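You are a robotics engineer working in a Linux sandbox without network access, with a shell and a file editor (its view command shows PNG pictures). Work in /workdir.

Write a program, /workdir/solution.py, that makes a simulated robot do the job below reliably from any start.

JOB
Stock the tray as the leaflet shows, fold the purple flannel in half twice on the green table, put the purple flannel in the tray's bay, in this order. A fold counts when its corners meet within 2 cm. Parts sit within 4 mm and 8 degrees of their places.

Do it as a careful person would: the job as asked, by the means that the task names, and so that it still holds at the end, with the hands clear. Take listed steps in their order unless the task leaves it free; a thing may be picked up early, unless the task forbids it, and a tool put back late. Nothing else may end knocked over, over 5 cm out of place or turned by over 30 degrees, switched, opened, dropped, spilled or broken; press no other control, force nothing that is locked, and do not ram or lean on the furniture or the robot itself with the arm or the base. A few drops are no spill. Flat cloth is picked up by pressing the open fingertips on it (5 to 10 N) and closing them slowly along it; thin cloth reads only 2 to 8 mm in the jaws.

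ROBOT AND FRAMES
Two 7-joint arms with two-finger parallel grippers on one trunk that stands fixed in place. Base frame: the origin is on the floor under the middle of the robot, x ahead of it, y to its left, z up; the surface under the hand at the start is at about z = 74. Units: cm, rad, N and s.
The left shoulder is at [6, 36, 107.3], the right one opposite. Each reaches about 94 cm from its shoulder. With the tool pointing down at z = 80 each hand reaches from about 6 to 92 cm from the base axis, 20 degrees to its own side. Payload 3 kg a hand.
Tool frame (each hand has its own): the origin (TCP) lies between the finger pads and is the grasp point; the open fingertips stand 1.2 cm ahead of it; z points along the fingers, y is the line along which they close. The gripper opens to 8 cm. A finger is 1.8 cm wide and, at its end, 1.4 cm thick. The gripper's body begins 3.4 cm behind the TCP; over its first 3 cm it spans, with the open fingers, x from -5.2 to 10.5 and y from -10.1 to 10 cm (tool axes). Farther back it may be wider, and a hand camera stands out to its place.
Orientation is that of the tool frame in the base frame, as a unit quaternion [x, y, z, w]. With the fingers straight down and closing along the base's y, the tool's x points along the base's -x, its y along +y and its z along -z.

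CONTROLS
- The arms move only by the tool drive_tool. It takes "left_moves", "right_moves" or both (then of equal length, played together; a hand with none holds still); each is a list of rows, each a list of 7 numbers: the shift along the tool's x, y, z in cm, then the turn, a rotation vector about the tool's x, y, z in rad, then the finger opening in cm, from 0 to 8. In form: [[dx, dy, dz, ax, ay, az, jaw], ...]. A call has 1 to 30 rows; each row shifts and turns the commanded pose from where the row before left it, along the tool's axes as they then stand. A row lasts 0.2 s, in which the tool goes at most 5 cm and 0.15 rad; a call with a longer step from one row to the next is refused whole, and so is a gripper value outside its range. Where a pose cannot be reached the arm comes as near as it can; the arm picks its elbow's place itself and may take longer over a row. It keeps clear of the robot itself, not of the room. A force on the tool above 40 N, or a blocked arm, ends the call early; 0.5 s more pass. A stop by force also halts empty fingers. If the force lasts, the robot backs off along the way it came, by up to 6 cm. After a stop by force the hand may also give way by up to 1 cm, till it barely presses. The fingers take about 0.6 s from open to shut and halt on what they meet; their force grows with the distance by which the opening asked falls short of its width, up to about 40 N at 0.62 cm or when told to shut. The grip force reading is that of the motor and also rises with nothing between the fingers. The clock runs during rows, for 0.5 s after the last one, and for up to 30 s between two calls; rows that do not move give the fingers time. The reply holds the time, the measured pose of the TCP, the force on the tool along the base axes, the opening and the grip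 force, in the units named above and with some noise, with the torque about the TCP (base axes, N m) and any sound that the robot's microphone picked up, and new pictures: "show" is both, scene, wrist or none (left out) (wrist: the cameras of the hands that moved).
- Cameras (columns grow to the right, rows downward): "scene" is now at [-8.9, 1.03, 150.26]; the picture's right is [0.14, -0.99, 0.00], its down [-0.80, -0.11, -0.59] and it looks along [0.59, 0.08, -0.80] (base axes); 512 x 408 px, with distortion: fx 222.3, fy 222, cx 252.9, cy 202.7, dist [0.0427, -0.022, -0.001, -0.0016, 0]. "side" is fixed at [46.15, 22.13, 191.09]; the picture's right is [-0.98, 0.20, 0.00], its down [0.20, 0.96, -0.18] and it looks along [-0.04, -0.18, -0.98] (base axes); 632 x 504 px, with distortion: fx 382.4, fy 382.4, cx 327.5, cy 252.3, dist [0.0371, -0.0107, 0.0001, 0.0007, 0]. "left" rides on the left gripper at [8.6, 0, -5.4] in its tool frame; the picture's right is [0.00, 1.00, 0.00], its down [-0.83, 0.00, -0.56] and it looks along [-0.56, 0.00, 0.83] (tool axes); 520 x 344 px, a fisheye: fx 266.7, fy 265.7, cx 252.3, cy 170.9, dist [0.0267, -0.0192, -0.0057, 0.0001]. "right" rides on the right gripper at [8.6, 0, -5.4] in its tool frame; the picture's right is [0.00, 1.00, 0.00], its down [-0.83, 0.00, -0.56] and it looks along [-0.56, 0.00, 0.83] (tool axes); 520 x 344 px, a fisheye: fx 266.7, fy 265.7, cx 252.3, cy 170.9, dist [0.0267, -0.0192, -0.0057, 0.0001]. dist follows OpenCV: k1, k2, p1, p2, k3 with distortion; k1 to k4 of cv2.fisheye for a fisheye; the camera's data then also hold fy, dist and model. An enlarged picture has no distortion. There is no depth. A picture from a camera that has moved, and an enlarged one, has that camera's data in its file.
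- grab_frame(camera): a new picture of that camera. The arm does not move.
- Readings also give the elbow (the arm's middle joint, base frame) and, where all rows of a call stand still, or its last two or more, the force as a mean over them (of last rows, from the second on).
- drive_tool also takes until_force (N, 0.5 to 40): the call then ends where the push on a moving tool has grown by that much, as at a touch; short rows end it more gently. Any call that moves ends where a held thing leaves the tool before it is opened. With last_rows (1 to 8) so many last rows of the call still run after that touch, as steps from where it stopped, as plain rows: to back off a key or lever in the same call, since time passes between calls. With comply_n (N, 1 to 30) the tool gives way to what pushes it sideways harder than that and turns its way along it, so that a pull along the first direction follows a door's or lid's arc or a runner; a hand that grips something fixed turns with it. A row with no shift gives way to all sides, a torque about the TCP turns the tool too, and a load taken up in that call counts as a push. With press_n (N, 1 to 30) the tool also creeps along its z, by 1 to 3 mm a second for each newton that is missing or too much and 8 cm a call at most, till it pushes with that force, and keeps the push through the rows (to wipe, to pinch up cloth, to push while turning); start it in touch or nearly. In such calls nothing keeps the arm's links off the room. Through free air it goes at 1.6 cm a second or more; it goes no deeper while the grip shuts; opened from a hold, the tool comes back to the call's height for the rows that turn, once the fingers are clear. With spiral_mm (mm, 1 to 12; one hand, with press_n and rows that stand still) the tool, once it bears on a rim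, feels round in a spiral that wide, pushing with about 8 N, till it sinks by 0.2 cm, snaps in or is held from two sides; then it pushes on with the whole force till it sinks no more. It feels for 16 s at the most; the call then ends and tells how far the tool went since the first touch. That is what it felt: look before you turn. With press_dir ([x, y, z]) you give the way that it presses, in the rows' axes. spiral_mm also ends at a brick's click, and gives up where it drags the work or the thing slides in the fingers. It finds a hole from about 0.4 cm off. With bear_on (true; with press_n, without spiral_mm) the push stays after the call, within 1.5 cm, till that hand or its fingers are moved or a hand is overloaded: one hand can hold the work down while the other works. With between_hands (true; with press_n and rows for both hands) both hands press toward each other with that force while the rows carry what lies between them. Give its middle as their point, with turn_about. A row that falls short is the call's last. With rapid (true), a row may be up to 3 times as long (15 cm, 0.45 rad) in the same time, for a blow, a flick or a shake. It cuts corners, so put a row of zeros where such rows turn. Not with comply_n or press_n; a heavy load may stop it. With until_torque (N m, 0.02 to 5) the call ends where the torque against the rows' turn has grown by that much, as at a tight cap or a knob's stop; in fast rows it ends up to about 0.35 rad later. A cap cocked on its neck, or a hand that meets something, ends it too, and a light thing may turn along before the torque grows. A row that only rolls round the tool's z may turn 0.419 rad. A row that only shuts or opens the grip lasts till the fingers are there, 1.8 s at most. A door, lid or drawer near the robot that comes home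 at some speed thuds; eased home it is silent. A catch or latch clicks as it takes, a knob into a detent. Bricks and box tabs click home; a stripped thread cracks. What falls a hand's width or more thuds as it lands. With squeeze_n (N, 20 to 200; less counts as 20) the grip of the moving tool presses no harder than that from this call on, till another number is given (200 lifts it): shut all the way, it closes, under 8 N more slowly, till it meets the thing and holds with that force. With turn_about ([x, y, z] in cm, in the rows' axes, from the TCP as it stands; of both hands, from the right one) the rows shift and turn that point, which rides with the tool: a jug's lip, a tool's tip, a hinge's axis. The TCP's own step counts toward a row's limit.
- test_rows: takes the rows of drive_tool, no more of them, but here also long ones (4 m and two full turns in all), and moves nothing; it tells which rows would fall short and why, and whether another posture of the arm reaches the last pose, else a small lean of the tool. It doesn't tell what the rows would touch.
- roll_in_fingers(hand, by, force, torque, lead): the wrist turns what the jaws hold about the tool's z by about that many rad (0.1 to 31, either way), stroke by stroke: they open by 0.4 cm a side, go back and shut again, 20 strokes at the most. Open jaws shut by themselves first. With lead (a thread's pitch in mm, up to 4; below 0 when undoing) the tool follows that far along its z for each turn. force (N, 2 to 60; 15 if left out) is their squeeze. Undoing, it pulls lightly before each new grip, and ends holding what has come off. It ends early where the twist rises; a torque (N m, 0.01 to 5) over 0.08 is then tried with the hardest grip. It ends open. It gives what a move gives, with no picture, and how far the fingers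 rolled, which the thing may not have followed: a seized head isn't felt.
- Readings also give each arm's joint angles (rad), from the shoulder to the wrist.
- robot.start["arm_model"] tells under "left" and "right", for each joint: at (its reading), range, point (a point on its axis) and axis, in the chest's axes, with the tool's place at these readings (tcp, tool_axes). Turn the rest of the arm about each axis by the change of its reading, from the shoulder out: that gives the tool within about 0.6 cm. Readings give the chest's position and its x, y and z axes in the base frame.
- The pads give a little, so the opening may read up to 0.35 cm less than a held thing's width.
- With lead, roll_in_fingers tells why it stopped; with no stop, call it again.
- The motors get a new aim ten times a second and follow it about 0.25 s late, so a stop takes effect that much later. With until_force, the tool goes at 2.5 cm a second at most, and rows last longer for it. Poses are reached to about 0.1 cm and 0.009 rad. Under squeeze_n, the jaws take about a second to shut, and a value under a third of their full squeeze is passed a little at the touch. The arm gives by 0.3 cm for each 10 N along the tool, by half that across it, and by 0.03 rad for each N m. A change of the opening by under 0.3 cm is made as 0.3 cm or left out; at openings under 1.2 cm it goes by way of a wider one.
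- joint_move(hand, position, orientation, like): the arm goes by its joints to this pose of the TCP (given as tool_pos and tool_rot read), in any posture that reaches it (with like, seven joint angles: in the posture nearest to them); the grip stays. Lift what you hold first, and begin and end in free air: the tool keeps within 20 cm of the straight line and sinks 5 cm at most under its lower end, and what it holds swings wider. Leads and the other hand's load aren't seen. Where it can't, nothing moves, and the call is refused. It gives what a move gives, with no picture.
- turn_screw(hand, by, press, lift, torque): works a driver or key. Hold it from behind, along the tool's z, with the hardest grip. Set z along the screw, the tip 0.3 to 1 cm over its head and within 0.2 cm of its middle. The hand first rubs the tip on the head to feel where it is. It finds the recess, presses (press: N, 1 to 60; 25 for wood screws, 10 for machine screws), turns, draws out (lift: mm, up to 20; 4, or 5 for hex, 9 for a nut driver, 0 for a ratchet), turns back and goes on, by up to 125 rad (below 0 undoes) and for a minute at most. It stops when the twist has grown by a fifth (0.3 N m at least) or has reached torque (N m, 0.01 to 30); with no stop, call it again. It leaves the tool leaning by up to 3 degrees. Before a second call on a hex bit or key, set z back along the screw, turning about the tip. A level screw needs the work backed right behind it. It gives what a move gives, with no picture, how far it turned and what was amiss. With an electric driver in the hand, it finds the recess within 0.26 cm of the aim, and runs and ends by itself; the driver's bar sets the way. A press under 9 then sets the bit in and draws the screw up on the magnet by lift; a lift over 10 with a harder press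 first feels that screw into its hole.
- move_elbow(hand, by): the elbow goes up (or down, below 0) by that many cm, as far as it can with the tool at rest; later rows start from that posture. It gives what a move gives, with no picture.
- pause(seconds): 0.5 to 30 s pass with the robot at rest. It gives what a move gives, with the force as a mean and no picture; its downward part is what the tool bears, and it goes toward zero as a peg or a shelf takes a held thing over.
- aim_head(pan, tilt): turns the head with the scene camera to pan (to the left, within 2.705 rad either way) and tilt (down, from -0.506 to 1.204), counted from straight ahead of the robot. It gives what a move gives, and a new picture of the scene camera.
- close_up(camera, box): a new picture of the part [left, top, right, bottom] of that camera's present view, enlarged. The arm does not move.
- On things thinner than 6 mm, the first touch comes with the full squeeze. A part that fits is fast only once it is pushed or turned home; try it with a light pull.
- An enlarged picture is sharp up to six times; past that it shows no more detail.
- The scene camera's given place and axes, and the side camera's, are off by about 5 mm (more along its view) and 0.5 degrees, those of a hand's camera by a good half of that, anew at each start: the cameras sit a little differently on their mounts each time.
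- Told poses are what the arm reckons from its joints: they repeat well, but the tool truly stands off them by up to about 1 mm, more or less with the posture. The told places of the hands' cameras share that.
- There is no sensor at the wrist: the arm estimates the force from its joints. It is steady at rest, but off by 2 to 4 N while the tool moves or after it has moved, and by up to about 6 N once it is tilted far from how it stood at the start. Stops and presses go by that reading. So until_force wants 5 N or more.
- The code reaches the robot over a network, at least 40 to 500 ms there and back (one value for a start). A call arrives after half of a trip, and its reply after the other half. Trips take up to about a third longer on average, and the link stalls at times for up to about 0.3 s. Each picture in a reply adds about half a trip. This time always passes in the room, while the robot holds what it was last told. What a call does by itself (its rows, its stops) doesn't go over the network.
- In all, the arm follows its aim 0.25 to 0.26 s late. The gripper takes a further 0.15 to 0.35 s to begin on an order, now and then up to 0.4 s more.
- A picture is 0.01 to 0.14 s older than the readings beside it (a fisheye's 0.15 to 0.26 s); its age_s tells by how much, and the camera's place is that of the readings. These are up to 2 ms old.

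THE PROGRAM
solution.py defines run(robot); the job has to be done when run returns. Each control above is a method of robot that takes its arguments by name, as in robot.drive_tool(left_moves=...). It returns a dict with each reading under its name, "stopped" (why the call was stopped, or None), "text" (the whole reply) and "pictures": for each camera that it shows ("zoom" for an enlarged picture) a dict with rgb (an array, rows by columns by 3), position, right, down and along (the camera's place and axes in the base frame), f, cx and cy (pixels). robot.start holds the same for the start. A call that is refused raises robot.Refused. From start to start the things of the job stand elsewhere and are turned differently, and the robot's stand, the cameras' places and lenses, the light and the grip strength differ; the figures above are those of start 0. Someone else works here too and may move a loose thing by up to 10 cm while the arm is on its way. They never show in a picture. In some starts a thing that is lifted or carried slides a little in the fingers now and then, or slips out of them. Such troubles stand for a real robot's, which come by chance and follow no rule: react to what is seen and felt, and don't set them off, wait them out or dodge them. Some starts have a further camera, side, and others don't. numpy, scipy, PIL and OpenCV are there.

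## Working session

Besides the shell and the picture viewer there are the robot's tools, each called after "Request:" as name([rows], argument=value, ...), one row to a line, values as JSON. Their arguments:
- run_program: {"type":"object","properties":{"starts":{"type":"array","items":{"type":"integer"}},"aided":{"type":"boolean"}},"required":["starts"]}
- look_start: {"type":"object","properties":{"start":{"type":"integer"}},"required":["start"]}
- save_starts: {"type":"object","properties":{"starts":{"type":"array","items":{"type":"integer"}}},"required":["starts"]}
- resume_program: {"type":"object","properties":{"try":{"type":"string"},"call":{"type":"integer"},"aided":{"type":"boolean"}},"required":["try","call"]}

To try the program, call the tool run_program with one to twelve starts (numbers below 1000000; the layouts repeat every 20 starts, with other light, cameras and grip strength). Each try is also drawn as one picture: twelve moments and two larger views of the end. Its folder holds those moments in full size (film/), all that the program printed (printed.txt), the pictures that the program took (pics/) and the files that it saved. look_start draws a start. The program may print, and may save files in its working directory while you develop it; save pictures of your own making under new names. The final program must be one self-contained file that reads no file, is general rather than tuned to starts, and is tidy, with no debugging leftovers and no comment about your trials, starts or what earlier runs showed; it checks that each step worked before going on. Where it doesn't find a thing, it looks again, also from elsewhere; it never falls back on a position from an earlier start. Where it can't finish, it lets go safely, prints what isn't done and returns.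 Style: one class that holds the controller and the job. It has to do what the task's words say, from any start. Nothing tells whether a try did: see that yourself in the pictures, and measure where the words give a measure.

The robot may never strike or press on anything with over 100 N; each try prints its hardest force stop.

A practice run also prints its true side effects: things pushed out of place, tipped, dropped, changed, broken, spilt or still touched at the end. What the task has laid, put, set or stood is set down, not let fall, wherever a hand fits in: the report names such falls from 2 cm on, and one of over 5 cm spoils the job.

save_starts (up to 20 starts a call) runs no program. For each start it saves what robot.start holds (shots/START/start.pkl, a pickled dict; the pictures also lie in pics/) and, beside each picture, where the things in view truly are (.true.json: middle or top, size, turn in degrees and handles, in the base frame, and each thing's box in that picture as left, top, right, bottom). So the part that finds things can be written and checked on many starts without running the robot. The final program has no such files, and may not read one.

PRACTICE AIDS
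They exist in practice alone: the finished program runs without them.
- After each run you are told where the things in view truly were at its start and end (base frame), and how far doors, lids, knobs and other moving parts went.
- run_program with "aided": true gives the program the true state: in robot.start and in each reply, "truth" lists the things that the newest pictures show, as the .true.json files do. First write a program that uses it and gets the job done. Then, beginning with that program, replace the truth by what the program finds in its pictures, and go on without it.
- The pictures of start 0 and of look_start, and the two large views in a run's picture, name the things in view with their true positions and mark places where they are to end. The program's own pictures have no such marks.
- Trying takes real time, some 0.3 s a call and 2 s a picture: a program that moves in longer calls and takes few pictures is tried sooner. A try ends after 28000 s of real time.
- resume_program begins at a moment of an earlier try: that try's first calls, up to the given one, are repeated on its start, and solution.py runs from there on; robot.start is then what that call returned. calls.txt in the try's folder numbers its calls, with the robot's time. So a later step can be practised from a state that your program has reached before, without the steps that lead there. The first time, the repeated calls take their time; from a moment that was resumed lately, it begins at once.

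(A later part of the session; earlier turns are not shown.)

```bash
cd /workdir; wc -l src/*.py m_cloth.py build.py; cat build.py; cat m_cloth.py; cat src/d_cloth.py
```

```text
  106 src/a2_cloth.py
  546 src/a_vision.py
   77 src/b_plan.py
  549 src/c_job.py
  279 src/d_cloth.py
    9 src/e_main.py
   43 src/z_debug.py
   22 m_cloth.py
    7 build.py
 1638 total
import sys,re,glob
final='final' in sys.argv; main=[a for a in sys.argv[1:] if a.endswith('.py')]
F=['src/a_vision.py','src/a2_cloth.py','src/b_plan.py','src/c_job.py','src/d_cloth.py',main[0] if main else 'src/e_main.py']+([] if final else ['src/z_debug.py'])
import os
s=''.join(open(f).read() for f in F if os.path.exists(f))
if final: s=''.join(l for l in s.splitlines(True) if '#DBG' not in l)
open('solution.py','w').write(s);compile(s,'solution.py','exec');print(len(s.splitlines()),'lines')

    def do(self):
        self.survey()
        self.calibrate_hand('left', (0, 11, DECK), ((-55, 22, 0), (0, 30, -15), (55, 22, 0)))
        self.park()
        self.scene = self.look('scene')
        self.calibrate('scene', [self.look_closer('scene', self.scene, apply(self.tray, TRAY_SKIN * 1.3))], False)
        self.survey_parts()
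        for name in self.order + ['tumbler', 'dish', 'soap']:
            if name in ('dish', 'soap') or name in self.parts and self.parts[name][1, 3] < self.tray[1, 3] - 13:
                for _ in range(2):
                    log(name, 't', self.reading['t'])
                    if self.stock_part(name):
                        self.stocked.add(name); break
                    if name in self.parts and apart(self.parts[name], self.goal(name))[0] < 2: break
        self.park()
        self.scene = self.look('scene')
        log('CLOTH', self.fold_and_store())


def run(robot):
    WelcomeTrayJob(robot).do()

    # ------------------------------------------------------------ handling the flannel

    def see_flannel(self, hand):
        """The flannel's whole outline, seen from above by the hand; the head looks for it when it is lost."""
        for _ in range(5):
            if self.flannel is None:
                self.survey()
                outline = flannel_outline(self.scene)
                self.flannel = self.tray[:2, 3] + (0, -55) if outline is None else outline.middle
            yaw = heading(self.flannel - SHOULDERS[hand][:2])
            poses = [self.viewpoint(at(self.flannel, TABLE), yaw, 44 if self.folds else 53, pitch, 11)
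                     for pitch in (-22, -12, 0, 12)]
            self.travel(hand, max(poses, key=lambda X: min(reach_margin(hand, X), 1.5)), 8)
            view = self.look(hand)
            outline = flannel_outline(view)
            cloth(self, view, 'see')  #DBG
            self.flannel = None if outline is None else outline.middle
            if outline is not None and outline.seen.mean() > 0.97:
                return outline
        raise LookupError('the flannel was not found')

    def holds_flannel(self, *hands):
        return all(self.gap(hand) > 0.12 for hand in hands)

    def hover_over(self, hand, tip, inward, yaw, layers):
        """Brings the open hand over the place of a pinch; returns its view and the outline in it."""
        self.travel(hand, raised(pinch_pose(tip, inward, yaw, layers), 9), PINCHES[layers][1])
        view = self.look(hand)
        cloth(self, view, 'hover', centre=tip)  #DBG
        return view, flannel_outline(view, TABLE + 0.3 * layers ** 0.5)

    def aim_at_corner(self, hand, corner, yaw):
        """A pinch of the corner as the hand sees it from close by, or None if it isn't there."""
        view, outline = self.hover_over(hand, corner.tip, corner.inward, yaw, 1)
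        for near in sorted(outline_corners(outline) if outline else [], key=lambda near: near.flaw):
            if norm(near.tip - corner.tip) < 3 and near.inward @ corner.inward > 0.8:
                return SimpleNamespace(tip=near.tip, inward=near.inward, yaw=yaw, view=view)
        return None

    def pinch(self, aims, layers):
        """Presses the fingers on the flannel's rim and shuts them slowly, the inner one staying where it is."""
        opening = PINCHES[layers][1]
        poses = {hand: pinch_pose(aim.tip, aim.inward, aim.yaw, layers) for hand, aim in aims.items()}
        if not self.drive({hand: [(raised(X, 2), opening)] for hand, X in poses.items()}, step=3, rest=2):
            return False
        if any(flannel_moved(aim.view, self.look(hand), aim.tip) for hand, aim in aims.items()):
            return False
        self.drive({hand: [(X, opening)] for hand, X in poses.items()}, step=0.7)
        log('    press', *[self.reading[hand + '_ft_force'] for hand in aims])  #DBG
        self.drive({hand: [(pose(at(aims[hand].inward * (opening / 2 - 0.2) * part, 0)) @ X, opening * (1 - part))
                           for part in np.linspace(0, 1, 9)[1:]] for hand, X in poses.items()}, rest=3)
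        log('    pinch', layers, *[self.gap(hand) for hand in aims])  #DBG
        if self.holds_flannel(*aims):
            return True
        self.release({hand: aim.inward for hand, aim in aims.items()}, opening)
        return False

    def release(self, inwards, opening, still=1.0, rise=0.0):
        """Opens slowly with the inner finger about still, so that the rim unrolls outward, and lifts the hands."""
        paths = {}
        for hand, inward in inwards.items():
            steps = [(pose(at(-inward * still * opening / 2, rise) * part) @ self.tool(hand), opening * part)
                     for part in (0.2, 0.4, 0.6, 0.8, 1, 1, 1)]
            paths[hand] = steps + [(raised(steps[-1][0], 9), opening)]
        self.drive(paths, step=3)

    def drag_target(self, corner):
        """A free place far out from the corner, to which the right hand can draw it."""
        places = grid(self.front + np.arange(19, 32, 3), np.arange(self.right + 7, self.tray_side() - 5)).reshape(-1, 2)
        ways = places - corner.tip
        worth = np.minimum(norm(ways, axis=1), 48) * (1.2 - unit(ways) @ corner.inward)
        worth -= 100 * (norm(places - SHOULDERS['right'][:2], axis=1) > 76) + 0.8 * (places[:, 0] - self.front - 19)
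        return worth.max(), places[worth.argmax()]

    def tray_side(self):
        """The y of the tray's right side."""
        return apply(self.tray, TRAY_SKIN)[:, 1].min()

    def drag(self, corner):
        """Draws a corner along the table, which pulls the creases out behind it."""
        target = self.drag_target(corner)[1]
        bend = np.maximum(corner.tip - 9 * corner.inward, (self.front + 9, self.right + 6))
        turn = wrap(heading(bend - target) - heading(corner.inward))
        swing = turn - heading(target - SHOULDERS['right'][:2]) + heading(corner.tip - SHOULDERS['right'][:2])
        yaw = heading(corner.tip - SHOULDERS['right'][:2]) + MID_ROLL['right'] - np.clip(swing, -100, 100) / 2
        aim = self.aim_at_corner('right', corner, yaw)
        self.dragged = corner.tip
        if aim is None or not self.pinch({'right': aim}, 1):
            return
        start, turn = self.tool('right'), turn - swing + np.clip(swing, -100, 100)
        poses = [within_reach('right', at((1 - t) ** 2 * start[:2, 3] + 2 * t * (1 - t) * bend + t ** 2 * target,
                                          TABLE + (3 if t < 1 else 2.4)),
                              yaw_and_lean(start)[0] + turn * min(1.5 * t, 1)) for t in np.linspace(0, 1, 13)]
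        log('  drag', corner.tip, 'flaw %.1f' % corner.flaw, 'to', target, 'turn %.0f' % turn)  #DBG
        self.move('right', poses, step=2.5)
        inward = self.tool('right')[:2, 1] * np.sign(start[:2, 1] @ aim.inward)
        self.dragged = self.tool('right')[:2, 3] - 3.5 * inward
        self.flannel = self.dragged + 19 * inward
        self.release({'right': inward}, 4.5)

    def spread_step(self, outline):
        """Takes the flannel by two neighbouring corners and folds it if both hands can; else drags a corner."""
        corners, obstacles = outline_corners(outline), self.obstacles()
        for edge in flannel_edges(outline, corners):
            ends = dict(zip(('right', 'left'), sorted(edge, key=lambda corner: corner.tip @ (-0.2, 1))))
            across = heading(ends['right'].tip - ends['left'].tip)
            yaws = {'left': across, 'right': across + 180}
            if all(self.strain(hand, pinch_pose(end.tip, end.inward, yaws[hand], 1), 4.5, obstacles, 0.6) < np.inf
                   for hand, end in ends.items()):
                aims = {hand: self.aim_at_corner(hand, end, yaws[hand]) for hand, end in ends.items()}
                if all(aims.values()) and self.pinch(aims, 1):
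                    self.first_fold()
                return self.park('left')

        def promise(corner):
            again = self.dragged is not None and norm(corner.tip - self.dragged) < 4
            return self.drag_target(corner)[0] / 25 - corner.flaw - 3 * again

        for corner in sorted(corners, key=promise, reverse=True):
            if reach_margin('right', pinch_pose(corner.tip, corner.inward, 45, 1)) > 0:
                return self.drag(corner)

    def carry_edge(self, stages, **options):
        """Moves both hands through stages (middle, yaw of the fold, span, turn of the jaws toward the diagonals)."""
        paths = {hand: [(within_reach(hand, middle + at(side * width / 2 * bearing(yaw + 90), 0),
                                      yaw - side * (90 + turn)), 0.0) for middle, yaw, width, turn in stages]
                 for hand, side in (('left', 1), ('right', -1))}
        return self.drive(paths, **options) and self.holds_flannel('left', 'right')

    def first_fold(self):
        """Lifts the flannel by the two held corners, lays it flat away from the robot and folds it back."""
        near, y = max(self.front + 5, 37), self.tray_side() - 4 - SIDE / 2
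        left, right = self.tool('left')[:3, 3], self.tool('right')[:3, 3]
        middle, yaw, width = (left + right) / 2, heading(left - right) - 90, norm(left - right)
        turn = wrap(yaw - 90 - yaw_and_lean(self.tool('left'))[0])
        top = at(np.maximum((middle[:2] + self.flannel) / 2, (near + 3, -np.inf)), TABLE + 32)
        hang = np.array([near - 1.5, y, TABLE + 32])
        rising = [(middle + 6 * UP, yaw, width, turn)]
        rising += [(middle + 6 * UP + (top - middle - 6 * UP) * t, yaw * (1 - t / 2), SPAN, turn * (1 - t))
                   for t in (0.25, 0.5, 0.75, 1)]
        rising += [(top + (hang - top) * t, yaw * (1 - t) / 2, SPAN, 0) for t in (0.5, 1)]
        obstacles = self.obstacles()
        laying = [(np.array([near + x, y, TABLE + z]), 0, SPAN, 0)
                  for x, z in ((-1.5, 28.5), (2.5, 25), (13.5, 15), (19, 10), (22, 7.3), (24.5, 5), (27.5, 3.5))
                  if x < 15 or self.strain('left', within_reach('left', (near + x, y + SPAN / 2, TABLE + z), -90),
                                           0, obstacles, 1) < np.inf]
        arc = [(np.array([near + 15.25 + 12.25 * np.cos(t), y, TABLE + 3.3 + 10 * np.sin(t)]), 0, SPAN,
                45 * np.clip(3 * t / np.pi - 0.9, 0, 1)) for t in np.linspace(0, np.pi, 13)[1:9]]
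        arc = [stage for stage in arc if stage[0][0] < laying[-1][0][0]]
        self.flannel = np.array([near + 12, y])
        tips, held = None, self.carry_edge(rising, step=2.5, rest=8)
        for attempt in range(3):
            held = (held and (attempt == 0 or self.carry_edge([(hang, 0, SPAN, 0)], step=2.5, rest=8))
                    and self.carry_edge(laying + arc, step=1.8, rest=2))
            tips = held and self.lying_corners({'left': (near, y + SIDE / 2), 'right': (near, y - SIDE / 2)})
            if tips or not held:
                break
        if not tips:
            return self.abandon('left', 'right')
        for back, height in ((2, 2.2), (0, 0)):
            across = unit(tips['left'] - tips['right'])
            along = across[::-1] * (1, -1)
            end = at((tips['left'] + tips['right']) / 2 + (3 + back) * along + 0.6 * across, TABLE + 2.8 + height)
            if not self.carry_edge([(end, heading(along), SPAN + 0.6, 45)], step=1.5, rest=2):
                return self.abandon('left', 'right')
            for hand, side in (('left', 1), ('right', -1)) if back else ():
                view = self.look(hand)
                tip = fit_corner(flannel_outline(view), tips[hand], (along, -side * across), (5, 5))
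                log('    servo', hand, None if tip is None else tip - tips[hand]); cloth(self, view, 'servo', centre=tips[hand], marks=[] if tip is None else [tip])  #DBG
                tips[hand] = tips[hand] if tip is None else tip
        log('    end', end, tips)  #DBG
        self.release({'left': unit(along - across), 'right': unit(along + across)}, 4.5)
        self.folds, self.fold_yaw, self.flannel = 1, heading(along), end[:2] + 4.5 * along

    def lying_corners(self, expected):
        """The two corners that lie on the table, if each hand sees its own flat and they are a side apart."""
        tips = {}
        for hand, place in expected.items():
            view = self.look(hand)
            cloth(self, view, 'lying', centre=np.array(place))  #DBG
            outline = flannel_outline(view)
            corners = [corner for corner in (outline_corners(outline) if outline else [])
                       if corner.flaw < 2.8 and norm(corner.tip - place) < 7 and corner.inward[0] > 0.3]
            if not corners:
                return None
            tips[hand] = min(corners, key=lambda corner: corner.flaw).tip
        return tips if abs(norm(tips['left'] - tips['right']) - SIDE) < 1.6 else None

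    def abandon(self, *hands):
        """Lays what the hands still hold on the table, drawing it out as it sinks, and lets go."""
        log('  ABANDON', [self.gap(hand) for hand in hands])  #DBG
        holding = [hand for hand in hands if self.holds_flannel(hand)]
        for hand in set(hands) - set(holding):
            self.park(hand)
        if holding:
            middle = np.mean([self.tool(hand)[:3, 3] for hand in holding], axis=0)
            end = np.array([self.front + 22, self.tray_side() - (22 if len(holding) > 1 else 8), TABLE + 3])
            if holding == ['right']:
                end[1] = self.right + 20
            self.drive({hand: [(within_reach(hand, self.tool(hand)[:3, 3] + end - middle,
                                             yaw_and_lean(self.tool(hand))[0]), 0.0)] for hand in holding}, step=2)
            self.release({hand: np.zeros(2) for hand in holding}, 4.5)
        self.folds, self.flannel = 0, None

    def second_fold(self, box):
        """Takes the right end of the folded flannel by its middle and lays it on the left end."""
        along, across = box.axes
        first, last = (box.middle - box.size[0] / 2 * along + side * box.size[1] / 2 * across for side in (-1, 1))
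        yaw = heading(along)
        view, outline = self.hover_over('right', first + SIDE / 4 * along, across, yaw, 2)
        first = outline and fit_corner(outline, first, (along, across), (12, 6))
        if first is None:
            return
        aim = SimpleNamespace(tip=first + SIDE / 4 * along, inward=across, yaw=yaw, view=view)
        if not self.pinch({'right': aim}, 2):
            return
        start = self.tool('right')[:2, 3]
        end = last + SIDE / 4 * along - 3.3 * across
        poses = [hand_pose(at(start + (end - start) * (1 - np.cos(np.pi * t)) / 2,
                              TABLE + 2.3 + 1.5 * t + 7 * np.sin(np.pi * t)), yaw, (7 - 32 * t) * across)
                 for t in np.linspace(0, 1, 13)[1:]]
        if self.move('right', poses[:-1], step=2, rest=2):
            view = self.look('right')
            found = fit_corner(flannel_outline(view, TABLE + 0.4), last, (along, -across), (8, 5))
            log('    servo', None if found is None else found - last); cloth(self, view, 'servo2', centre=last, marks=[] if found is None else [found])  #DBG
            shift = np.zeros(2) if found is None else found - last
            if self.move('right', [pose(at(shift, 0)) @ poses[-1]], step=1.5, rest=2):
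                self.folds, self.flannel = 2, box.middle + SIDE / 4 * across
                log('    end', self.tool('right')[:3, 3], 'first', first, 'last', last + shift)  #DBG
        self.release({'right': -across}, 6, rise=1.0)

    def put_in_bay(self, box):
        """Takes the packet by the side where its four layers are loose and lays it in the middle of the bay."""
        along, across = box.axes
        yaw, corner = heading(-across), box.middle - box.size[0] / 2 * along + box.size[1] / 2 * across
        self.park('right')
        view, outline = self.hover_over('left', corner - box.size[1] / 2 * across, along, yaw, 4)
        corner = outline and fit_corner(outline, corner, (along, -across), (12, 12))
        if corner is None:
            return
        aim = SimpleNamespace(tip=corner - box.size[1] / 2 * across, inward=along, yaw=yaw, view=view)
        if not self.pinch({'left': aim}, 4):
            return
        start, bay = self.tool('left'), self.tray @ standing(BAY, 0, 0)
        lifted = [pose((0, 0, 3)) @ start, within_reach('left', at(start[:2, 3] + 8 * along, TABLE + 18), yaw)]
        laying = [within_reach('left', apply(bay, (x, 0, z)), heading(-bay[:2, 1]))
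                  for x, z in ((7, 18), (7, 13.5), (3, 10), (-2.5, 4.5), (-2.8, 3.5))]
        if self.move('left', lifted + laying[:1], step=2, rest=4) and self.move('left', laying[1:], step=1.5, rest=2):
            self.fold_yaw = heading(bay[:2, 0])
        self.flannel = self.tool('left')[:2, 3] + 3 * bay[:2, 0]
        self.release({'left': bay[:2, 0]}, 6, still=0.5)

    def in_bay(self, outline):
        inside = apply(inv(self.tray), at(outline.points, 0))[:, :2] - BAY
        return (abs(inside) < 10.6).all()

    def fold_and_store(self):
        """Looks at the flannel and takes the next step that its state calls for, until it lies folded in the bay."""
        self.front, self.right = find_table(self.scene)
        self.calibrate_hand('right', (-3, -9, DECK), ((55, 22, 0), (20, 24, 0), (90, 32, 0), (60, 36, -12)))
        hand = 'right'
        for _ in range(LIMIT):
            outline = self.see_flannel(hand)
            box = flannel_box(outline, self.fold_yaw)
            log('state', self.folds, 't', self.reading['t'], 'area %.0f' % outline.area, box.size, 'fill %.2f' % box.fill)  #DBG
            if self.folds and (abs(box.size - (SIDE / 2 + 0.7, SIDE / self.folds + 0.7)).max() > 2 or box.fill < 0.88):
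                self.folds = 0
            if self.folds == 2 and self.in_bay(outline):
                return True
            if self.folds == 2:
                self.put_in_bay(box)
            elif self.folds == 1:
                self.second_fold(box)
            else:
                self.park('left')
                self.spread_step(outline)
            hand = 'left' if apart(self.tool('right'), PARKED['right'])[0] < 2 and self.folds == 2 else 'right'
        return False
```

```bash
cd /workdir; cat src/c_job.py
```

```text
# ---------------------------------------------------------------- the controller and the job

class WelcomeTrayJob:
    """Moves both arms, keeps track of what the cameras have shown, and does the job step by step."""

    def __init__(self, robot):
        self.robot = robot
        self.reading = robot.start
        self.jaw = dict.fromkeys(SHOULDERS, 8.0)
        self.mounts = {camera: np.zeros(6) for camera in ('scene', 'left', 'right')}
        self.scene = self.tray = self.leaflet = self.order = None
        self.parts = {}
        self.votes = {}
        self.stocked = set()
        self.spare_spots = []
        self.front = self.right = self.flannel = self.dragged = None
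        self.folds = 0
        self.fold_yaw = 0

    # ------------------------------------------------------------ moving

    def tool(self, hand):
        X = pose(self.reading[hand + '_tool_pos'])
        X[:3, :3] = Rotation.from_quat(self.reading[hand + '_tool_rot']).as_matrix()
        return X

    def gap(self, hand):
        return self.reading[hand + '_finger_gap']

    def rows(self, paths, step, turn=8.2):
        """Rows for paths given as {hand: [(pose, opening), ...]}, all of one length and played together."""
        now = {hand: self.tool(hand) for hand in paths}
        rows = {hand: [] for hand in paths}
        for stage in zip(*paths.values()):
            ways = [apart(now[hand], X) for hand, (X, _) in zip(paths, stage)]
            count = int(max(max(far / step, angle / turn) for far, angle in ways)) + 1
            for hand, (X, opening) in zip(paths, stage):
                shift = now[hand][:3, :3].T @ (X[:3, 3] - now[hand][:3, 3]) / count
                spin = Rotation.from_matrix(now[hand][:3, :3].T @ X[:3, :3]).as_rotvec() / count
                rows[hand] += [[*Rotation.from_rotvec(-i * spin).apply(shift), *spin, opening] for i in range(count)]
                now[hand] = X
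        return {hand: np.array(rows[hand]).tolist() for hand in rows}

    def drive(self, paths, step=4.5, rest=1, **options):
        """Plays the paths; tells whether all hands got to their ends without a stop."""
        rows = self.rows(paths, step)
        for hand, path in paths.items():
            self.jaw[hand] = float(path[-1][1])
            rows[hand] += [[0.0] * 6 + [self.jaw[hand]]] * rest
        for first in range(0, len(rows[hand]), 30):
            self.reading = self.robot.drive_tool(
                **{hand + '_moves': rows[hand][first:first + 30] for hand in rows}, **options)
            if self.reading['stopped']:
                if 'as was asked' not in self.reading['stopped']: log('  STOP', self.reading['stopped'][:110])  #DBG
                return False
        misses = [apart(self.tool(hand), path[-1][0]) for hand, path in paths.items()]
        if not all(far < 0.7 and angle < 4 for far, angle in misses): log('  SHORT', np.array(misses), [p[-1][0][:3, 3] for p in paths.values()])  #DBG
        return all(far < 0.7 and angle < 4 for far, angle in misses)

    def move(self, hand, poses, opening=None, **options):
        opening = self.jaw[hand] if opening is None else opening
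        return self.drive({hand: [(X, opening) for X in poses]}, **options)

    def grip(self, hand, opening):
        self.jaw[hand] = opening
        self.reading = self.robot.drive_tool(**{hand + '_moves': [[0.0] * 6 + [opening]] * 2})

    def reaches(self, hand, poses):
        rows = self.rows({hand: [(X, self.jaw[hand]) for X in poses]}, 100, 60)[hand]
        try:
            return 'short' not in self.robot.test_rows(**{hand + '_moves': rows[:30]})['text']
        except self.robot.Refused:
            return True

    def way_to(self, hand, end, load=None):
        """A route on which the hand, with its load (points in the tool's frame), passes over all the things."""
        start = self.tool(hand)
        body = corners_of(hand_boxes(np.eye(4), 8))
        body = body if load is None else np.vstack([body, load])
        height = OVER_PARTS - min((body @ X[2, :3]).min() for X in route(hand, start, end, 0))
        for extra in (0, 5, 10, 15, 20):
            poses = route(hand, start, end, height + extra)
            if self.leaflet is None or min(box_distance(box, apply(self.leaflet, LEAFLET_SKIN)).min()
                                           for X in poses[:-1] for box in hand_boxes(X, 8)[-3:]) > 1:
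                break
        return poses

    def travel(self, hand, end, opening=None, load=None):
        poses = self.way_to(hand, end, load)
        opening = self.jaw[hand] if opening is None else opening
        if self.drive({hand: [(poses[0], self.jaw[hand])] + [(X, opening) for X in poses[1:]]}, rest=2):
            return True
        if self.reading['stopped']:
            return False
        self.untangle(hand, poses[-2])
        return self.move(hand, [end], opening, rest=2)

    def untangle(self, hand, X):
        """Goes by the joints to a pose in free air that the rows didn't reach, with the elbow up."""
        side = np.sign(SHOULDERS[hand][1])
        azimuth, roll = np.radians([heading(X[:3, 3] - SHOULDERS[hand]), wrist_roll(hand, X)])
        like = [-side * azimuth, 0.3, 0, 2, 0, 1.2, side * roll]
        log('  untangle', hand, self.reading[hand + '_joint angles'], np.round(like, 2))  #DBG
        try:
            self.reading = self.robot.joint_move(hand=hand, position=X[:3, 3].tolist(), like=list(map(float, like)),
                                                 orientation=Rotation.from_matrix(X[:3, :3]).as_quat().tolist())
        except self.robot.Refused:
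            pass

    def park(self, *hands):
        for hand in hands or SHOULDERS:
            if apart(self.tool(hand), PARKED[hand])[0] > 2:
                self.travel(hand, PARKED[hand], 8)

    # ------------------------------------------------------------ looking

    def view_of(self, camera, picture):
        boxes = [box for hand in SHOULDERS
                 for box in hand_boxes(self.tool(hand), self.gap(hand))[:7 if hand == camera else None]]
        if self.leaflet is not None:
            boxes.append((self.leaflet @ FACE, (-1.5, -FACE_HALF - 2, -2), (6, FACE_HALF + 2, FACE_HEIGHT + 1.5)))
        return make_view(picture, self.mounts[camera], boxes)

    def look(self, camera):
        reply = self.robot.grab_frame(camera=camera)
        note(self, reply)  #DBG
        return self.view_of(camera, reply['pictures'][camera])

    def look_closer(self, camera, view, points):
        """An enlarged picture of the part of the camera's present view that holds the points."""
        pixels = project(view, points)
        size = np.array(view.rgb.shape[1::-1])
        half = np.clip((np.ptp(pixels, axis=0) / size).max() / 2, 0.09, 0.5) * size
        centre = np.clip((pixels.min(0) + pixels.max(0)) / 2, half, size - half)
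        reply = self.robot.close_up(camera=camera, box=[int(edge) for edge in (*(centre - half), *(centre + half))])
        return self.view_of(camera, reply['pictures']['zoom'])

    def viewpoint(self, target, yaw, distance, pitch=0, above=0):
        """The pose from which a hand's camera has the target at that distance and angle above its axis."""
        X = hand_pose((0, 0, 0), yaw, pitch * bearing(yaw))
        across, ahead = distance * bearing(124 - above)
        return pose(target - apply(X, (8.6 + across, 0, ahead - 5.4))) @ X

    def obstacles(self, but=None):
        points = [apply(self.tray, TRAY_SKIN), apply(self.leaflet, LEAFLET_SKIN)]
        return np.vstack(points + [apply(X, SHAPES[name].skin) for name, X in self.parts.items() if name != but])

    def part_boxes(self, but=None):
        """What may hide the given part or, without one, the tray."""
        boxes = [(X, SHAPES[name].low, SHAPES[name].high) for name, X in self.parts.items() if name != but]
        return boxes + [(self.tray, *block) for block in TRAY_BLOCKS if but]

    def ground(self, name, xy):
        """The height of what a part with its middle over xy rests on."""
        x, y, _ = apply(inv(self.tray), at(xy, 0))
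        if abs(x) > 11 or abs(y) > 18:
            return TABLE
        if name == 'soap' and 'dish' in self.parts and norm(xy[:2] - self.parts['dish'][:2, 3]) < 1.5:
            return self.parts['dish'][2, 3] + 0.5
        sockets = HOLES if name in BOTTLES else [TUMBLER_HOLE] if name == 'tumbler' else [RECESS]
        if y < 3 or norm(np.array(sockets) - (x, y), axis=1).min() < 0.6:
            return TABLE + FLOOR
        return TABLE + (1.4 if x < 0 and y < 12.4 else DECK)

    def survey(self):
        """Finds the tray, the leaflet and the parts with the head's camera, turning it until they show."""
        self.park()
        for pan, tilt in ((0.1, 0.88), (0.35, 0.8), (-0.2, 0.8), (0.1, 0.65)):
            self.reading = self.robot.aim_head(pan=pan, tilt=tilt)
            self.scene = self.look('scene')
            tray = find_tray(self.scene)
            if self.order is None:
                self.leaflet = None
                self.scene = self.view_of('scene', self.scene.picture)
                leaflet = find_leaflet(self.scene)
                if leaflet is not None:
                    rim = apply(leaflet, FACE_CORNERS * (1, 1.1, 1.05))
                    self.order = read_leaflet(self.look_closer('scene', self.scene, rim), leaflet)
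                    self.leaflet = leaflet
                    self.scene = self.view_of('scene', self.scene.picture)
            if tray is not None and self.order is not None:
                if self.tray is None or apart(tray, self.tray)[0] > 1:
                    self.tray = tray
                return
        raise LookupError('the tray or the leaflet was not found')

    def survey_parts(self):
        """Looks over the whole table in enlarged pictures for the parts that aren't in their places yet."""
        self.survey()
        centres = [self.tray[:3, 3] + (-8, y, 0) for y in (27, -5, -37)]
        views = [self.look_closer('scene', self.scene, centre + grid((-19, 16), (-19, 19), [0]).reshape(-1, 3))
                 for centre in centres]
        for name in set(SHAPES) - self.stocked:
            found = [self.match(view, name, xy) for view, centre in zip(views, centres)
                     for xy in colour_spots(view, name, centre, (34, 28)) if self.on_table(xy)]
            merit, X = max(found, key=lambda match: match[0] - 0.15 * (match[1][2, 3] > TABLE + 0.3), default=(0, None))
            self.parts.pop(name, None)
            self.votes.pop(name, None)
            if merit > 0.5:
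                self.parts[name] = X
                log('survey', name, '%.2f' % merit, err(name, X))  #DBG
        around = np.vstack([disc(radius, TABLE) for radius in (1.5, 4)])
        spots = apply(self.tray, at(grid((-19, -10, 0), np.arange(-37, 38, 9.0)).reshape(-1, 2), 0))
        self.spare_spots = [spot for spot in spots if share(self.scene, 'table', around + at(spot, 0)).mean() > 0.8]

    def on_table(self, xy):
        """Whether the table or the tray shows on nearly all sides of the place."""
        around = at(xy, 0) + np.stack([disc(radius, TABLE) for radius in (2.5, 4, 5.5, 7)])
        ground = sum(share(self.scene, colour, around) for colour in ('table', 'wood', 'flannel'))
        return (ground.max(0) > 0.5).mean() > 0.55

    def match(self, view, name, xy):
        """The merit and the pose of the part if it stands or lies near xy."""
        boxes = self.part_boxes(name) if view.picture.get('model') == 'fisheye' else ()
        z = self.ground(name, xy)
        best = match_part(view, name, xy, z, False, boxes)
        if best[0] < 0.78 and name != 'dish':
            merit, X = match_part(view, name, xy, z, True, boxes)
            if merit > best[0] + (0.15 if name == 'soap' else 0.05):
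                return merit, X
        return best

    def sight(self, name, view):
        """Finds the part in a hand's view, where it was or else nearby, and notes its pose."""
        shape, before = SHAPES[name], self.parts.get(name)
        near = view.eye if before is None else apply(before, shape.middle)
        merit, X = (0, None) if before is None else fit_part(view, name, before, self.part_boxes(name))
        if before is not None and merit < 0.82:
            merit, X = max((merit, X), self.match(view, name, near[:2]), key=lambda match: match[0])
        if merit < 0.72:
            for xy in colour_spots(view, name, near, (24, 24)):
                merit, X = max((merit, X), self.match(view, name, xy), key=lambda match: match[0])
        if merit < 0.55:
            log('  not seen', name, '%.2f' % merit); dump(self, view, name, X)  #DBG
            return False
        if before is None or norm(apply(X, shape.middle) - near) > 1:
            self.votes.pop(name, None)
        if tilt_of(X) < 20 and name in BOTTLES:
            X = self.turn_by_label(name, view, standing(X[:2, 3], 0, X[2, 3]))
        elif tilt_of(X) < 20 and before is not None:
            turn = heading(before[:, 0]) - heading(X[:, 0])
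            X = X @ pose(turn=(0, 0, turn if shape.round else 180 * round(turn / 180)))
        self.parts[name] = X
        log('  sight', name, '%.2f' % merit, err(name, X)); dump(self, view, name, X)  #DBG
        return True

    def turn_by_label(self, name, view, X):
        boxes = self.part_boxes(name)
        self.votes[name] = self.votes.get(name, 0) + label_votes(view, X, boxes)
        turn, doubt = label_turn(self.votes[name])
        X = X @ pose(turn=(0, 0, turn))
        if doubt < 12:
            X = fit_flat([view], part_lines(BOTTLE, True), X, (4, 3, 2), (0.2, 0.2, 5), boxes)[0]
        return X

    def sight_neighbours(self, name, view):
        """Sharpens the places of the parts that stand close to the given one."""
        for other, X in list(self.parts.items()):
            if (other != name and other not in self.stocked and tilt_of(X) < 20
                    and apart(X, self.parts[name])[0] < 12
                    and in_sight(view, apply(X, SHAPES[other].skin), self.part_boxes(other)).mean() > 0.6):
                merit, found = self.match(view, other, X[:2, 3])
                if merit > 0.72 and tilt_of(found) < 20:
                    self.parts[other] = found

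    def sight_tray(self, view, boxes=()):
        """Fits the tray anew in a hand's view; the parts in it go along."""
        boxes = self.part_boxes() + list(boxes)
        X, support = fit_flat([view], tray_lines, self.tray, (7, 4, 3, 2), (0.3, 0.3, 1), boxes)
        if support < 0.55:
            poses = [self.tray @ pose(turn=(0, 0, turn)) for turn in span(20, 2)]
            X = search(view, tray_lines, poses, level_shifts(11, 0.4), boxes=boxes)[1]
            X, support = fit_flat([view], tray_lines, X, (7, 4, 3, 2), boxes=boxes)
        log('  tray %.2f' % support, err('tray', X)); dump(self, view, 'tray', X)  #DBG
        if support < 0.55:
            return False
        for name in self.stocked:
            self.parts[name] = X @ inv(self.tray) @ self.parts[name]
        self.tray = X
        return True

    def calibrate(self, camera, views, free_tray):
        """Fits how the camera truly sits on its mount, from views of the tray."""
        mount, tray = self.mounts[camera], self.tray
        before = mount.copy()

        def place(x):
            mount[:] = before + x[:6]
            return tray @ pose(at(x[6:], 0), (0, 0, x[8])) if free_tray else tray

        spread = ([0.5] * 6 if camera == 'scene' else [0.3] * 6) + [1, 1, 2] * free_tray
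        x, support = fit_edges(views, tray_lines, place, spread, (9, 6, 4, 3, 2, 2), self.part_boxes())
        self.tray = place(x if support > 0.55 else 0 * x)
        for view in views:
            view.eye = camera_frame(view)[0]
        log('calibrate', camera, mount, '%.2f' % support, err('tray', self.tray))  #DBG
        return support > 0.55

    def calibrate_hand(self, hand, target, stations):
        """Views the tray from the stations (yaw, distance, pitch) that the hand can get to."""
        views = []
        for station in stations:
            X = self.viewpoint(apply(self.tray, target), *station)
            if self.strain(hand, X, 8, self.obstacles(), 2) < np.inf and self.travel(hand, X, 8):
                views.append(self.look(hand))
                if hand == 'left' and len(views) == 1:
                    self.tray = search(views[0], tray_lines, [self.tray @ pose(turn=(0, 0, turn))
                                                              for turn in span(6, 1)], level_shifts(5, 0.25))[1]
        return len(views) > 1 and self.calibrate(hand, views, hand == 'left')

    # ------------------------------------------------------------ stocking the tray

    def strain(self, hand, X, opening, obstacles, least=0.2):
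        """A cost for bringing the hand to X along its fingers: infinite if it doesn't fit or can't reach."""
        reach = min(reach_margin(hand, X), reach_margin(hand, X @ HOVER))
        boxes = hand_boxes(X, opening)
        if reach < 0 or corners_of(boxes)[:, 2].min() < TABLE + 0.1:
            return np.inf
        near = obstacles[norm(obstacles - X[:3, 3], axis=1) < 28]
        near = np.vstack([near + back * X[:3, 2] for back in (0, 2.5, 5, 7.5)] + [[(0, 0, 0)]])
        room = np.array([box_distance(box, near).min() for box in boxes])
        if room.min() < least:
            return np.inf
        return 1 / room[:6].min() + 0.3 / room[6:].min() + 1 / (reach + 1)

    def goal(self, name):
        """Where the leaflet wants the part; the bottles' labels face the tray's front."""
        if name in BOTTLES:
            return self.tray @ standing(HOLES[self.order.index(name)], 180, FLOOR)
        if name == 'tumbler':
            return self.tray @ standing(TUMBLER_HOLE, 0, FLOOR)
        return self.tray @ standing(RECESS, 0, FLOOR + 0.5 * (name == 'soap'))

    def release_pose(self, name, turn):
        """The part's pose when the jaws open. The hand leans away from the bottles to get the soap low enough."""
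        if name == 'soap':
            return self.goal(name) @ pose((0, 0.15, 1.12), (9.5, 0, 0)) @ pose(turn=(0, 0, turn))
        return self.goal(name) @ pose(turn=(0, 0, turn))

    def plan(self, name):
        """A grasp that takes the part to its place or, failing that, to a spot where it can be gripped anew."""
        X, obstacles = self.parts[name], self.obstacles(name)
        picks = []
        for grasp in GRASPS[name]:
            if tilt_of(X @ grasp.pose) > 140 and (name != 'soap' or abs((X @ grasp.pose)[2, 1]) < 0.2):
                cost = self.strain('left', X @ grasp.pose, grasp.opening, obstacles) + abs(grasp.pitch) / 60
                cost += 20 * abs((X @ grasp.pose)[2, 1]) + abs(wrist_roll('left', X @ grasp.pose) + 20) / 400
                cost += min(apart(self.tool('left'), X @ grasp.pose)[1], 30) / 150
                if cost < np.inf:
                    picks.append((cost, grasp))
        picks.sort(key=lambda pick: pick[0])
        options = []
        turns = range(0, 360, 30) if name == 'tumbler' else (0,) if name in BOTTLES else (0, 180)
        for cost, grasp in [pick for pick in picks if pick[1].final][:4 if name == 'tumbler' else None]:
            for turn in turns:
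                end = self.release_pose(name, turn) @ grasp.pose
                yaw = yaw_and_lean(inv(self.tray) @ end)[0]
                off = abs(abs(yaw) - 35) if name in BOTTLES else abs(yaw) if name == 'tumbler' else 0
                if off < 70:
                    cost_there = self.strain('left', end, grasp.width + 1, obstacles, 0.1) + off / 50
                    options.append(SimpleNamespace(cost=cost + cost_there, grasp=grasp, turn=turn, spot=None))
        best = min(options, key=lambda option: option.cost, default=None)
        if best is not None and best.cost < np.inf:
            return best
        for cost, grasp in picks[:8]:
            spot = self.spare_pose(name, grasp.pose, grasp.width)
            if spot is not None:
                return SimpleNamespace(cost=cost, grasp=grasp, turn=None, spot=spot)
        return None

    def spare_pose(self, name, grasp, width):
        """A free spot, the bay first, where the part can be stood up from that grasp."""
        obstacles, options = self.obstacles(name), []
        for i, spot in enumerate([apply(self.tray, at(BAY, FLOOR))] + self.spare_spots):
            if norm(obstacles[:, :2] - spot[:2], axis=1).min() > 7:
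                for yaw in range(0, 360, 30):
                    X = standing(spot, yaw, spot[2])
                    way = heading(spot - SHOULDERS['left'])
                    cost = self.strain('left', X @ grasp, width + 1.5, obstacles, 0.5) + (i > 0)
                    options.append((cost + abs(wrap(yaw_and_lean(X @ grasp)[0] - way)) / 90, X))
        cost, X = min(options, key=lambda option: option[0], default=(np.inf, None))
        return X if cost < np.inf else None

    def search_for(self, name):
        """Looks for a missing part with the head, then with the left hand from above the table."""
        self.survey_parts()
        for x, y in itertools.product((-16, 4), (28, 6, -16, -38)):
            if name in self.parts:
                return True
            target = self.tray[:3, 3] + (x, y, 0)
            X = self.viewpoint(target, heading(target - SHOULDERS['left']), 32, -15)
            if self.strain('left', X, 8, self.obstacles(), 2) < np.inf and self.travel('left', X, 8):
                self.sight(name, self.look('left'))
        return name in self.parts

    def approach(self, name):
        """Hovers over the part and looks until its pose holds still; returns the plan for it."""
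        for attempt in range(8):
            if name not in self.parts and not self.search_for(name):
                return None
            if name in BOTTLES and name not in self.votes and tilt_of(self.parts[name]) < 20:
                place = self.parts[name][:3, 3]
                self.parts[name] = standing(place, heading(SHOULDERS['left'] - place), place[2])
            before, plan = self.parts[name], self.plan(name)
            if plan is None:
                log('  no plan')  #DBG
                target = apply(before, SHAPES[name].middle)
                self.travel('left', self.viewpoint(target, heading(target - SHOULDERS['left']), 26, -22), 8)
            else:
                log('  plan', 'cost %.1f pitch %d' % (plan.cost, plan.grasp.pitch), 'yaw %.0f' % yaw_and_lean(before @ plan.grasp.pose)[0], 'spot' if plan.spot is not None else 'place yaw %.0f' % yaw_and_lean(self.release_pose(name, plan.turn) @ plan.grasp.pose)[0])  #DBG
                self.travel('left', before @ plan.grasp.pose @ HOVER, plan.grasp.opening)
            view = self.look('left')
            if not self.sight(name, view):
                del self.parts[name]
                continue
            self.sight_neighbours(name, view)
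            if plan is not None:
                X = self.parts[name] @ plan.grasp.pose
                far, angle = apart(self.tool('left'), X @ HOVER)
                sure = name not in self.votes or attempt > 3 or label_turn(self.votes[name])[1] < 12
                if plan.spot is not None and attempt == 0:
                    continue
                if (far < 1.5 and angle < 15 and sure
                        and self.strain('left', X, plan.grasp.opening, self.obstacles(name)) < np.inf):
                    return plan
        return None

    def holds(self, grasp):
        return abs(self.gap('left') - grasp.width) < min(0.4, 0.65 * grasp.width)

    def pick(self, name, grasp):
        """Lowers the open hand round the part, sees that it is still there, and shuts the jaws."""
        X = self.parts[name] @ grasp.pose
        self.move('left', [X @ pose((0, 0, -5.5))], rest=0)
        if self.move('left', [X], step=1, until_force=9):
            merit = self.in_hand(name, self.look('left'), inv(grasp.pose))[0]
            if merit > 0.45:
                self.grip('left', 0)
                log('  grip', self.gap('left'), self.reading['left_grip_force'])  #DBG
                if self.holds(grasp):
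                    return True
                self.grip('left', grasp.opening)
        self.move('left', [X @ HOVER])
        return False

    def in_hand(self, name, view, held):
        """How the part sits between the fingers, as a pose in the tool's frame, and the merit of that find."""
        shape, tool = SHAPES[name], self.tool('left')
        lines = part_lines(shape, name in self.votes)
        poses = [tool @ pose(turn=(0, pitch, 0)) @ held for pitch in span(20, 4)]
        shifts = grid(span(0.75, 0.15), [0], np.arange(-0.6, 2, 0.15)).reshape(-1, 3) @ tool[:3, :3].T
        merit, X = search(view, lines, poses, shifts, name, shape.middle)
        fits = []
        for start in (held, inv(tool) @ X):
            def place(x):
                return tool @ pose(x[:3], x[3:]) @ start

            x, support = fit_edges([view], lines, place, (0.2, 0.1, 0.3, 0.3, 2, 4 if shape.round else 0.5), (6, 4, 3, 2))
            fits.append((support, inv(tool) @ place(x)))
        support, found = fits[1] if fits[1][0] > fits[0][0] + 0.08 else fits[0]
        log('  held %.2f %.2f %.2f' % (merit, fits[0][0], fits[1][0]), 'dev', dev(found, held), err(name, tool @ found)); dump(self, view, name, tool @ found)  #DBG
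        return (merit + support) / 2, found

    def set_down(self, name, plan):
        """Carries the part over and lowers it until it bears; tells whether it got down to its seat."""
        shape, grasp = SHAPES[name], plan.grasp
        held = inv(grasp.pose)
        del self.parts[name]

        def seat():
            return self.release_pose(name, plan.turn) if plan.spot is None else plan.spot

        depth = 0 if plan.spot is not None or name == 'soap' else 0.8 if name == 'dish' else DECK - FLOOR
        self.travel('left', raised(seat(), depth + 3) @ inv(held), load=apply(held, shape.skin))
        for nudge in NUDGES:
            if not self.holds(grasp):
                log('  LOST', self.gap('left'))  #DBG
                return False
            if nudge == (0, 0):
                view = self.look('left')
                merit, found = self.in_hand(name, view, held)
                held = found if merit > 0.5 else held
                if plan.spot is None:
                    self.sight_tray(view, [(self.tool('left') @ held, shape.low, shape.high)])
            X = seat() @ inv(held)
            X = pose(X[:3, :3] @ at(nudge, 0) * (1, 1, 0)) @ X
            self.move('left', [raised(X, depth + 0.7)], step=2)
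            self.move('left', [raised(X, 0 if name == 'soap' and plan.spot is None else -0.35)], step=0.25, until_force=6)
            above = self.tool('left')[2, 3] - X[2, 3]
            log('  down', nudge, 'above %.2f' % above, self.reading['left_ft_force'])  #DBG
            if above < 0.4 or depth == 0:
                self.parts[name] = seat()
                return self.holds(grasp)
            self.move('left', [raised(self.tool('left'), 0.8)], step=1, rest=2)
        return False

    def let_go(self, width):
        self.grip('left', min(width + 1.1, 8))
        self.move('left', [self.tool('left') @ HOVER], step=2.5, rest=2)

    def in_place(self, name):
        """Whether the part, as last seen, sits where the leaflet wants it."""
        offset = inv(self.goal(name)) @ self.parts[name]
        turn = 0 if name == 'tumbler' else wrap(heading(offset[:, 0]), 0, 360 if name in BOTTLES else 180)
        log('  check', offset[:3, 3], 'turn %.1f' % turn)  #DBG
        return norm(offset[:3, 3]) < 0.35 and abs(turn) < 6 and tilt_of(offset) < 6

    def stock_part(self, name):
        """One try at bringing the part to its place, or at least nearer to it."""
        plan = self.approach(name)
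        if plan is None or not self.pick(name, plan.grasp):
            return False
        if not self.set_down(name, plan) and self.holds(plan.grasp):
            plan.spot = self.spare_pose(name, plan.grasp.pose, plan.grasp.width)
            if plan.spot is not None:
                self.parts[name] = self.tool('left') @ inv(plan.grasp.pose)
                self.set_down(name, plan)
        self.let_go(plan.grasp.width)
        self.votes.pop(name, None)
        if name == 'soap' and name in self.parts and plan.spot is None:
            self.travel('left', self.viewpoint(self.goal(name)[:3, 3], 0, 20, -22))
        view = self.look('left')
        if name in self.parts and plan.spot is None:
            self.sight_tray(view)
        if not self.sight(name, view):
            self.parts.pop(name, None)
            return False
        return self.in_place(name)

    def stock_tray(self):
        self.survey()
        stations = ((-55, 22, 0), (0, 30, -15), (0, 18, 0), (55, 22, 0))
        if not self.calibrate_hand('left', (0, 11, DECK), stations):
            self.survey()
            self.calibrate_hand('left', (-3, 6, DECK), stations)
        self.park()
        self.scene = self.look('scene')
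        self.calibrate('scene', [self.look_closer('scene', self.scene, apply(self.tray, TRAY_SKIN * 1.3))], False)
        self.survey_parts()
        for step in (self.order, ['tumbler'], ['dish'], ['soap']):
            for name in list(step) * 6:
                if name not in self.stocked:
                    log(name, 't', self.reading['t'])  #DBG
                    if self.stock_part(name):
                        self.stocked.add(name)
            if not self.stocked.issuperset(step):
                print('Not in its place in the tray:', ', '.join(sorted(set(step) - self.stocked)))
```

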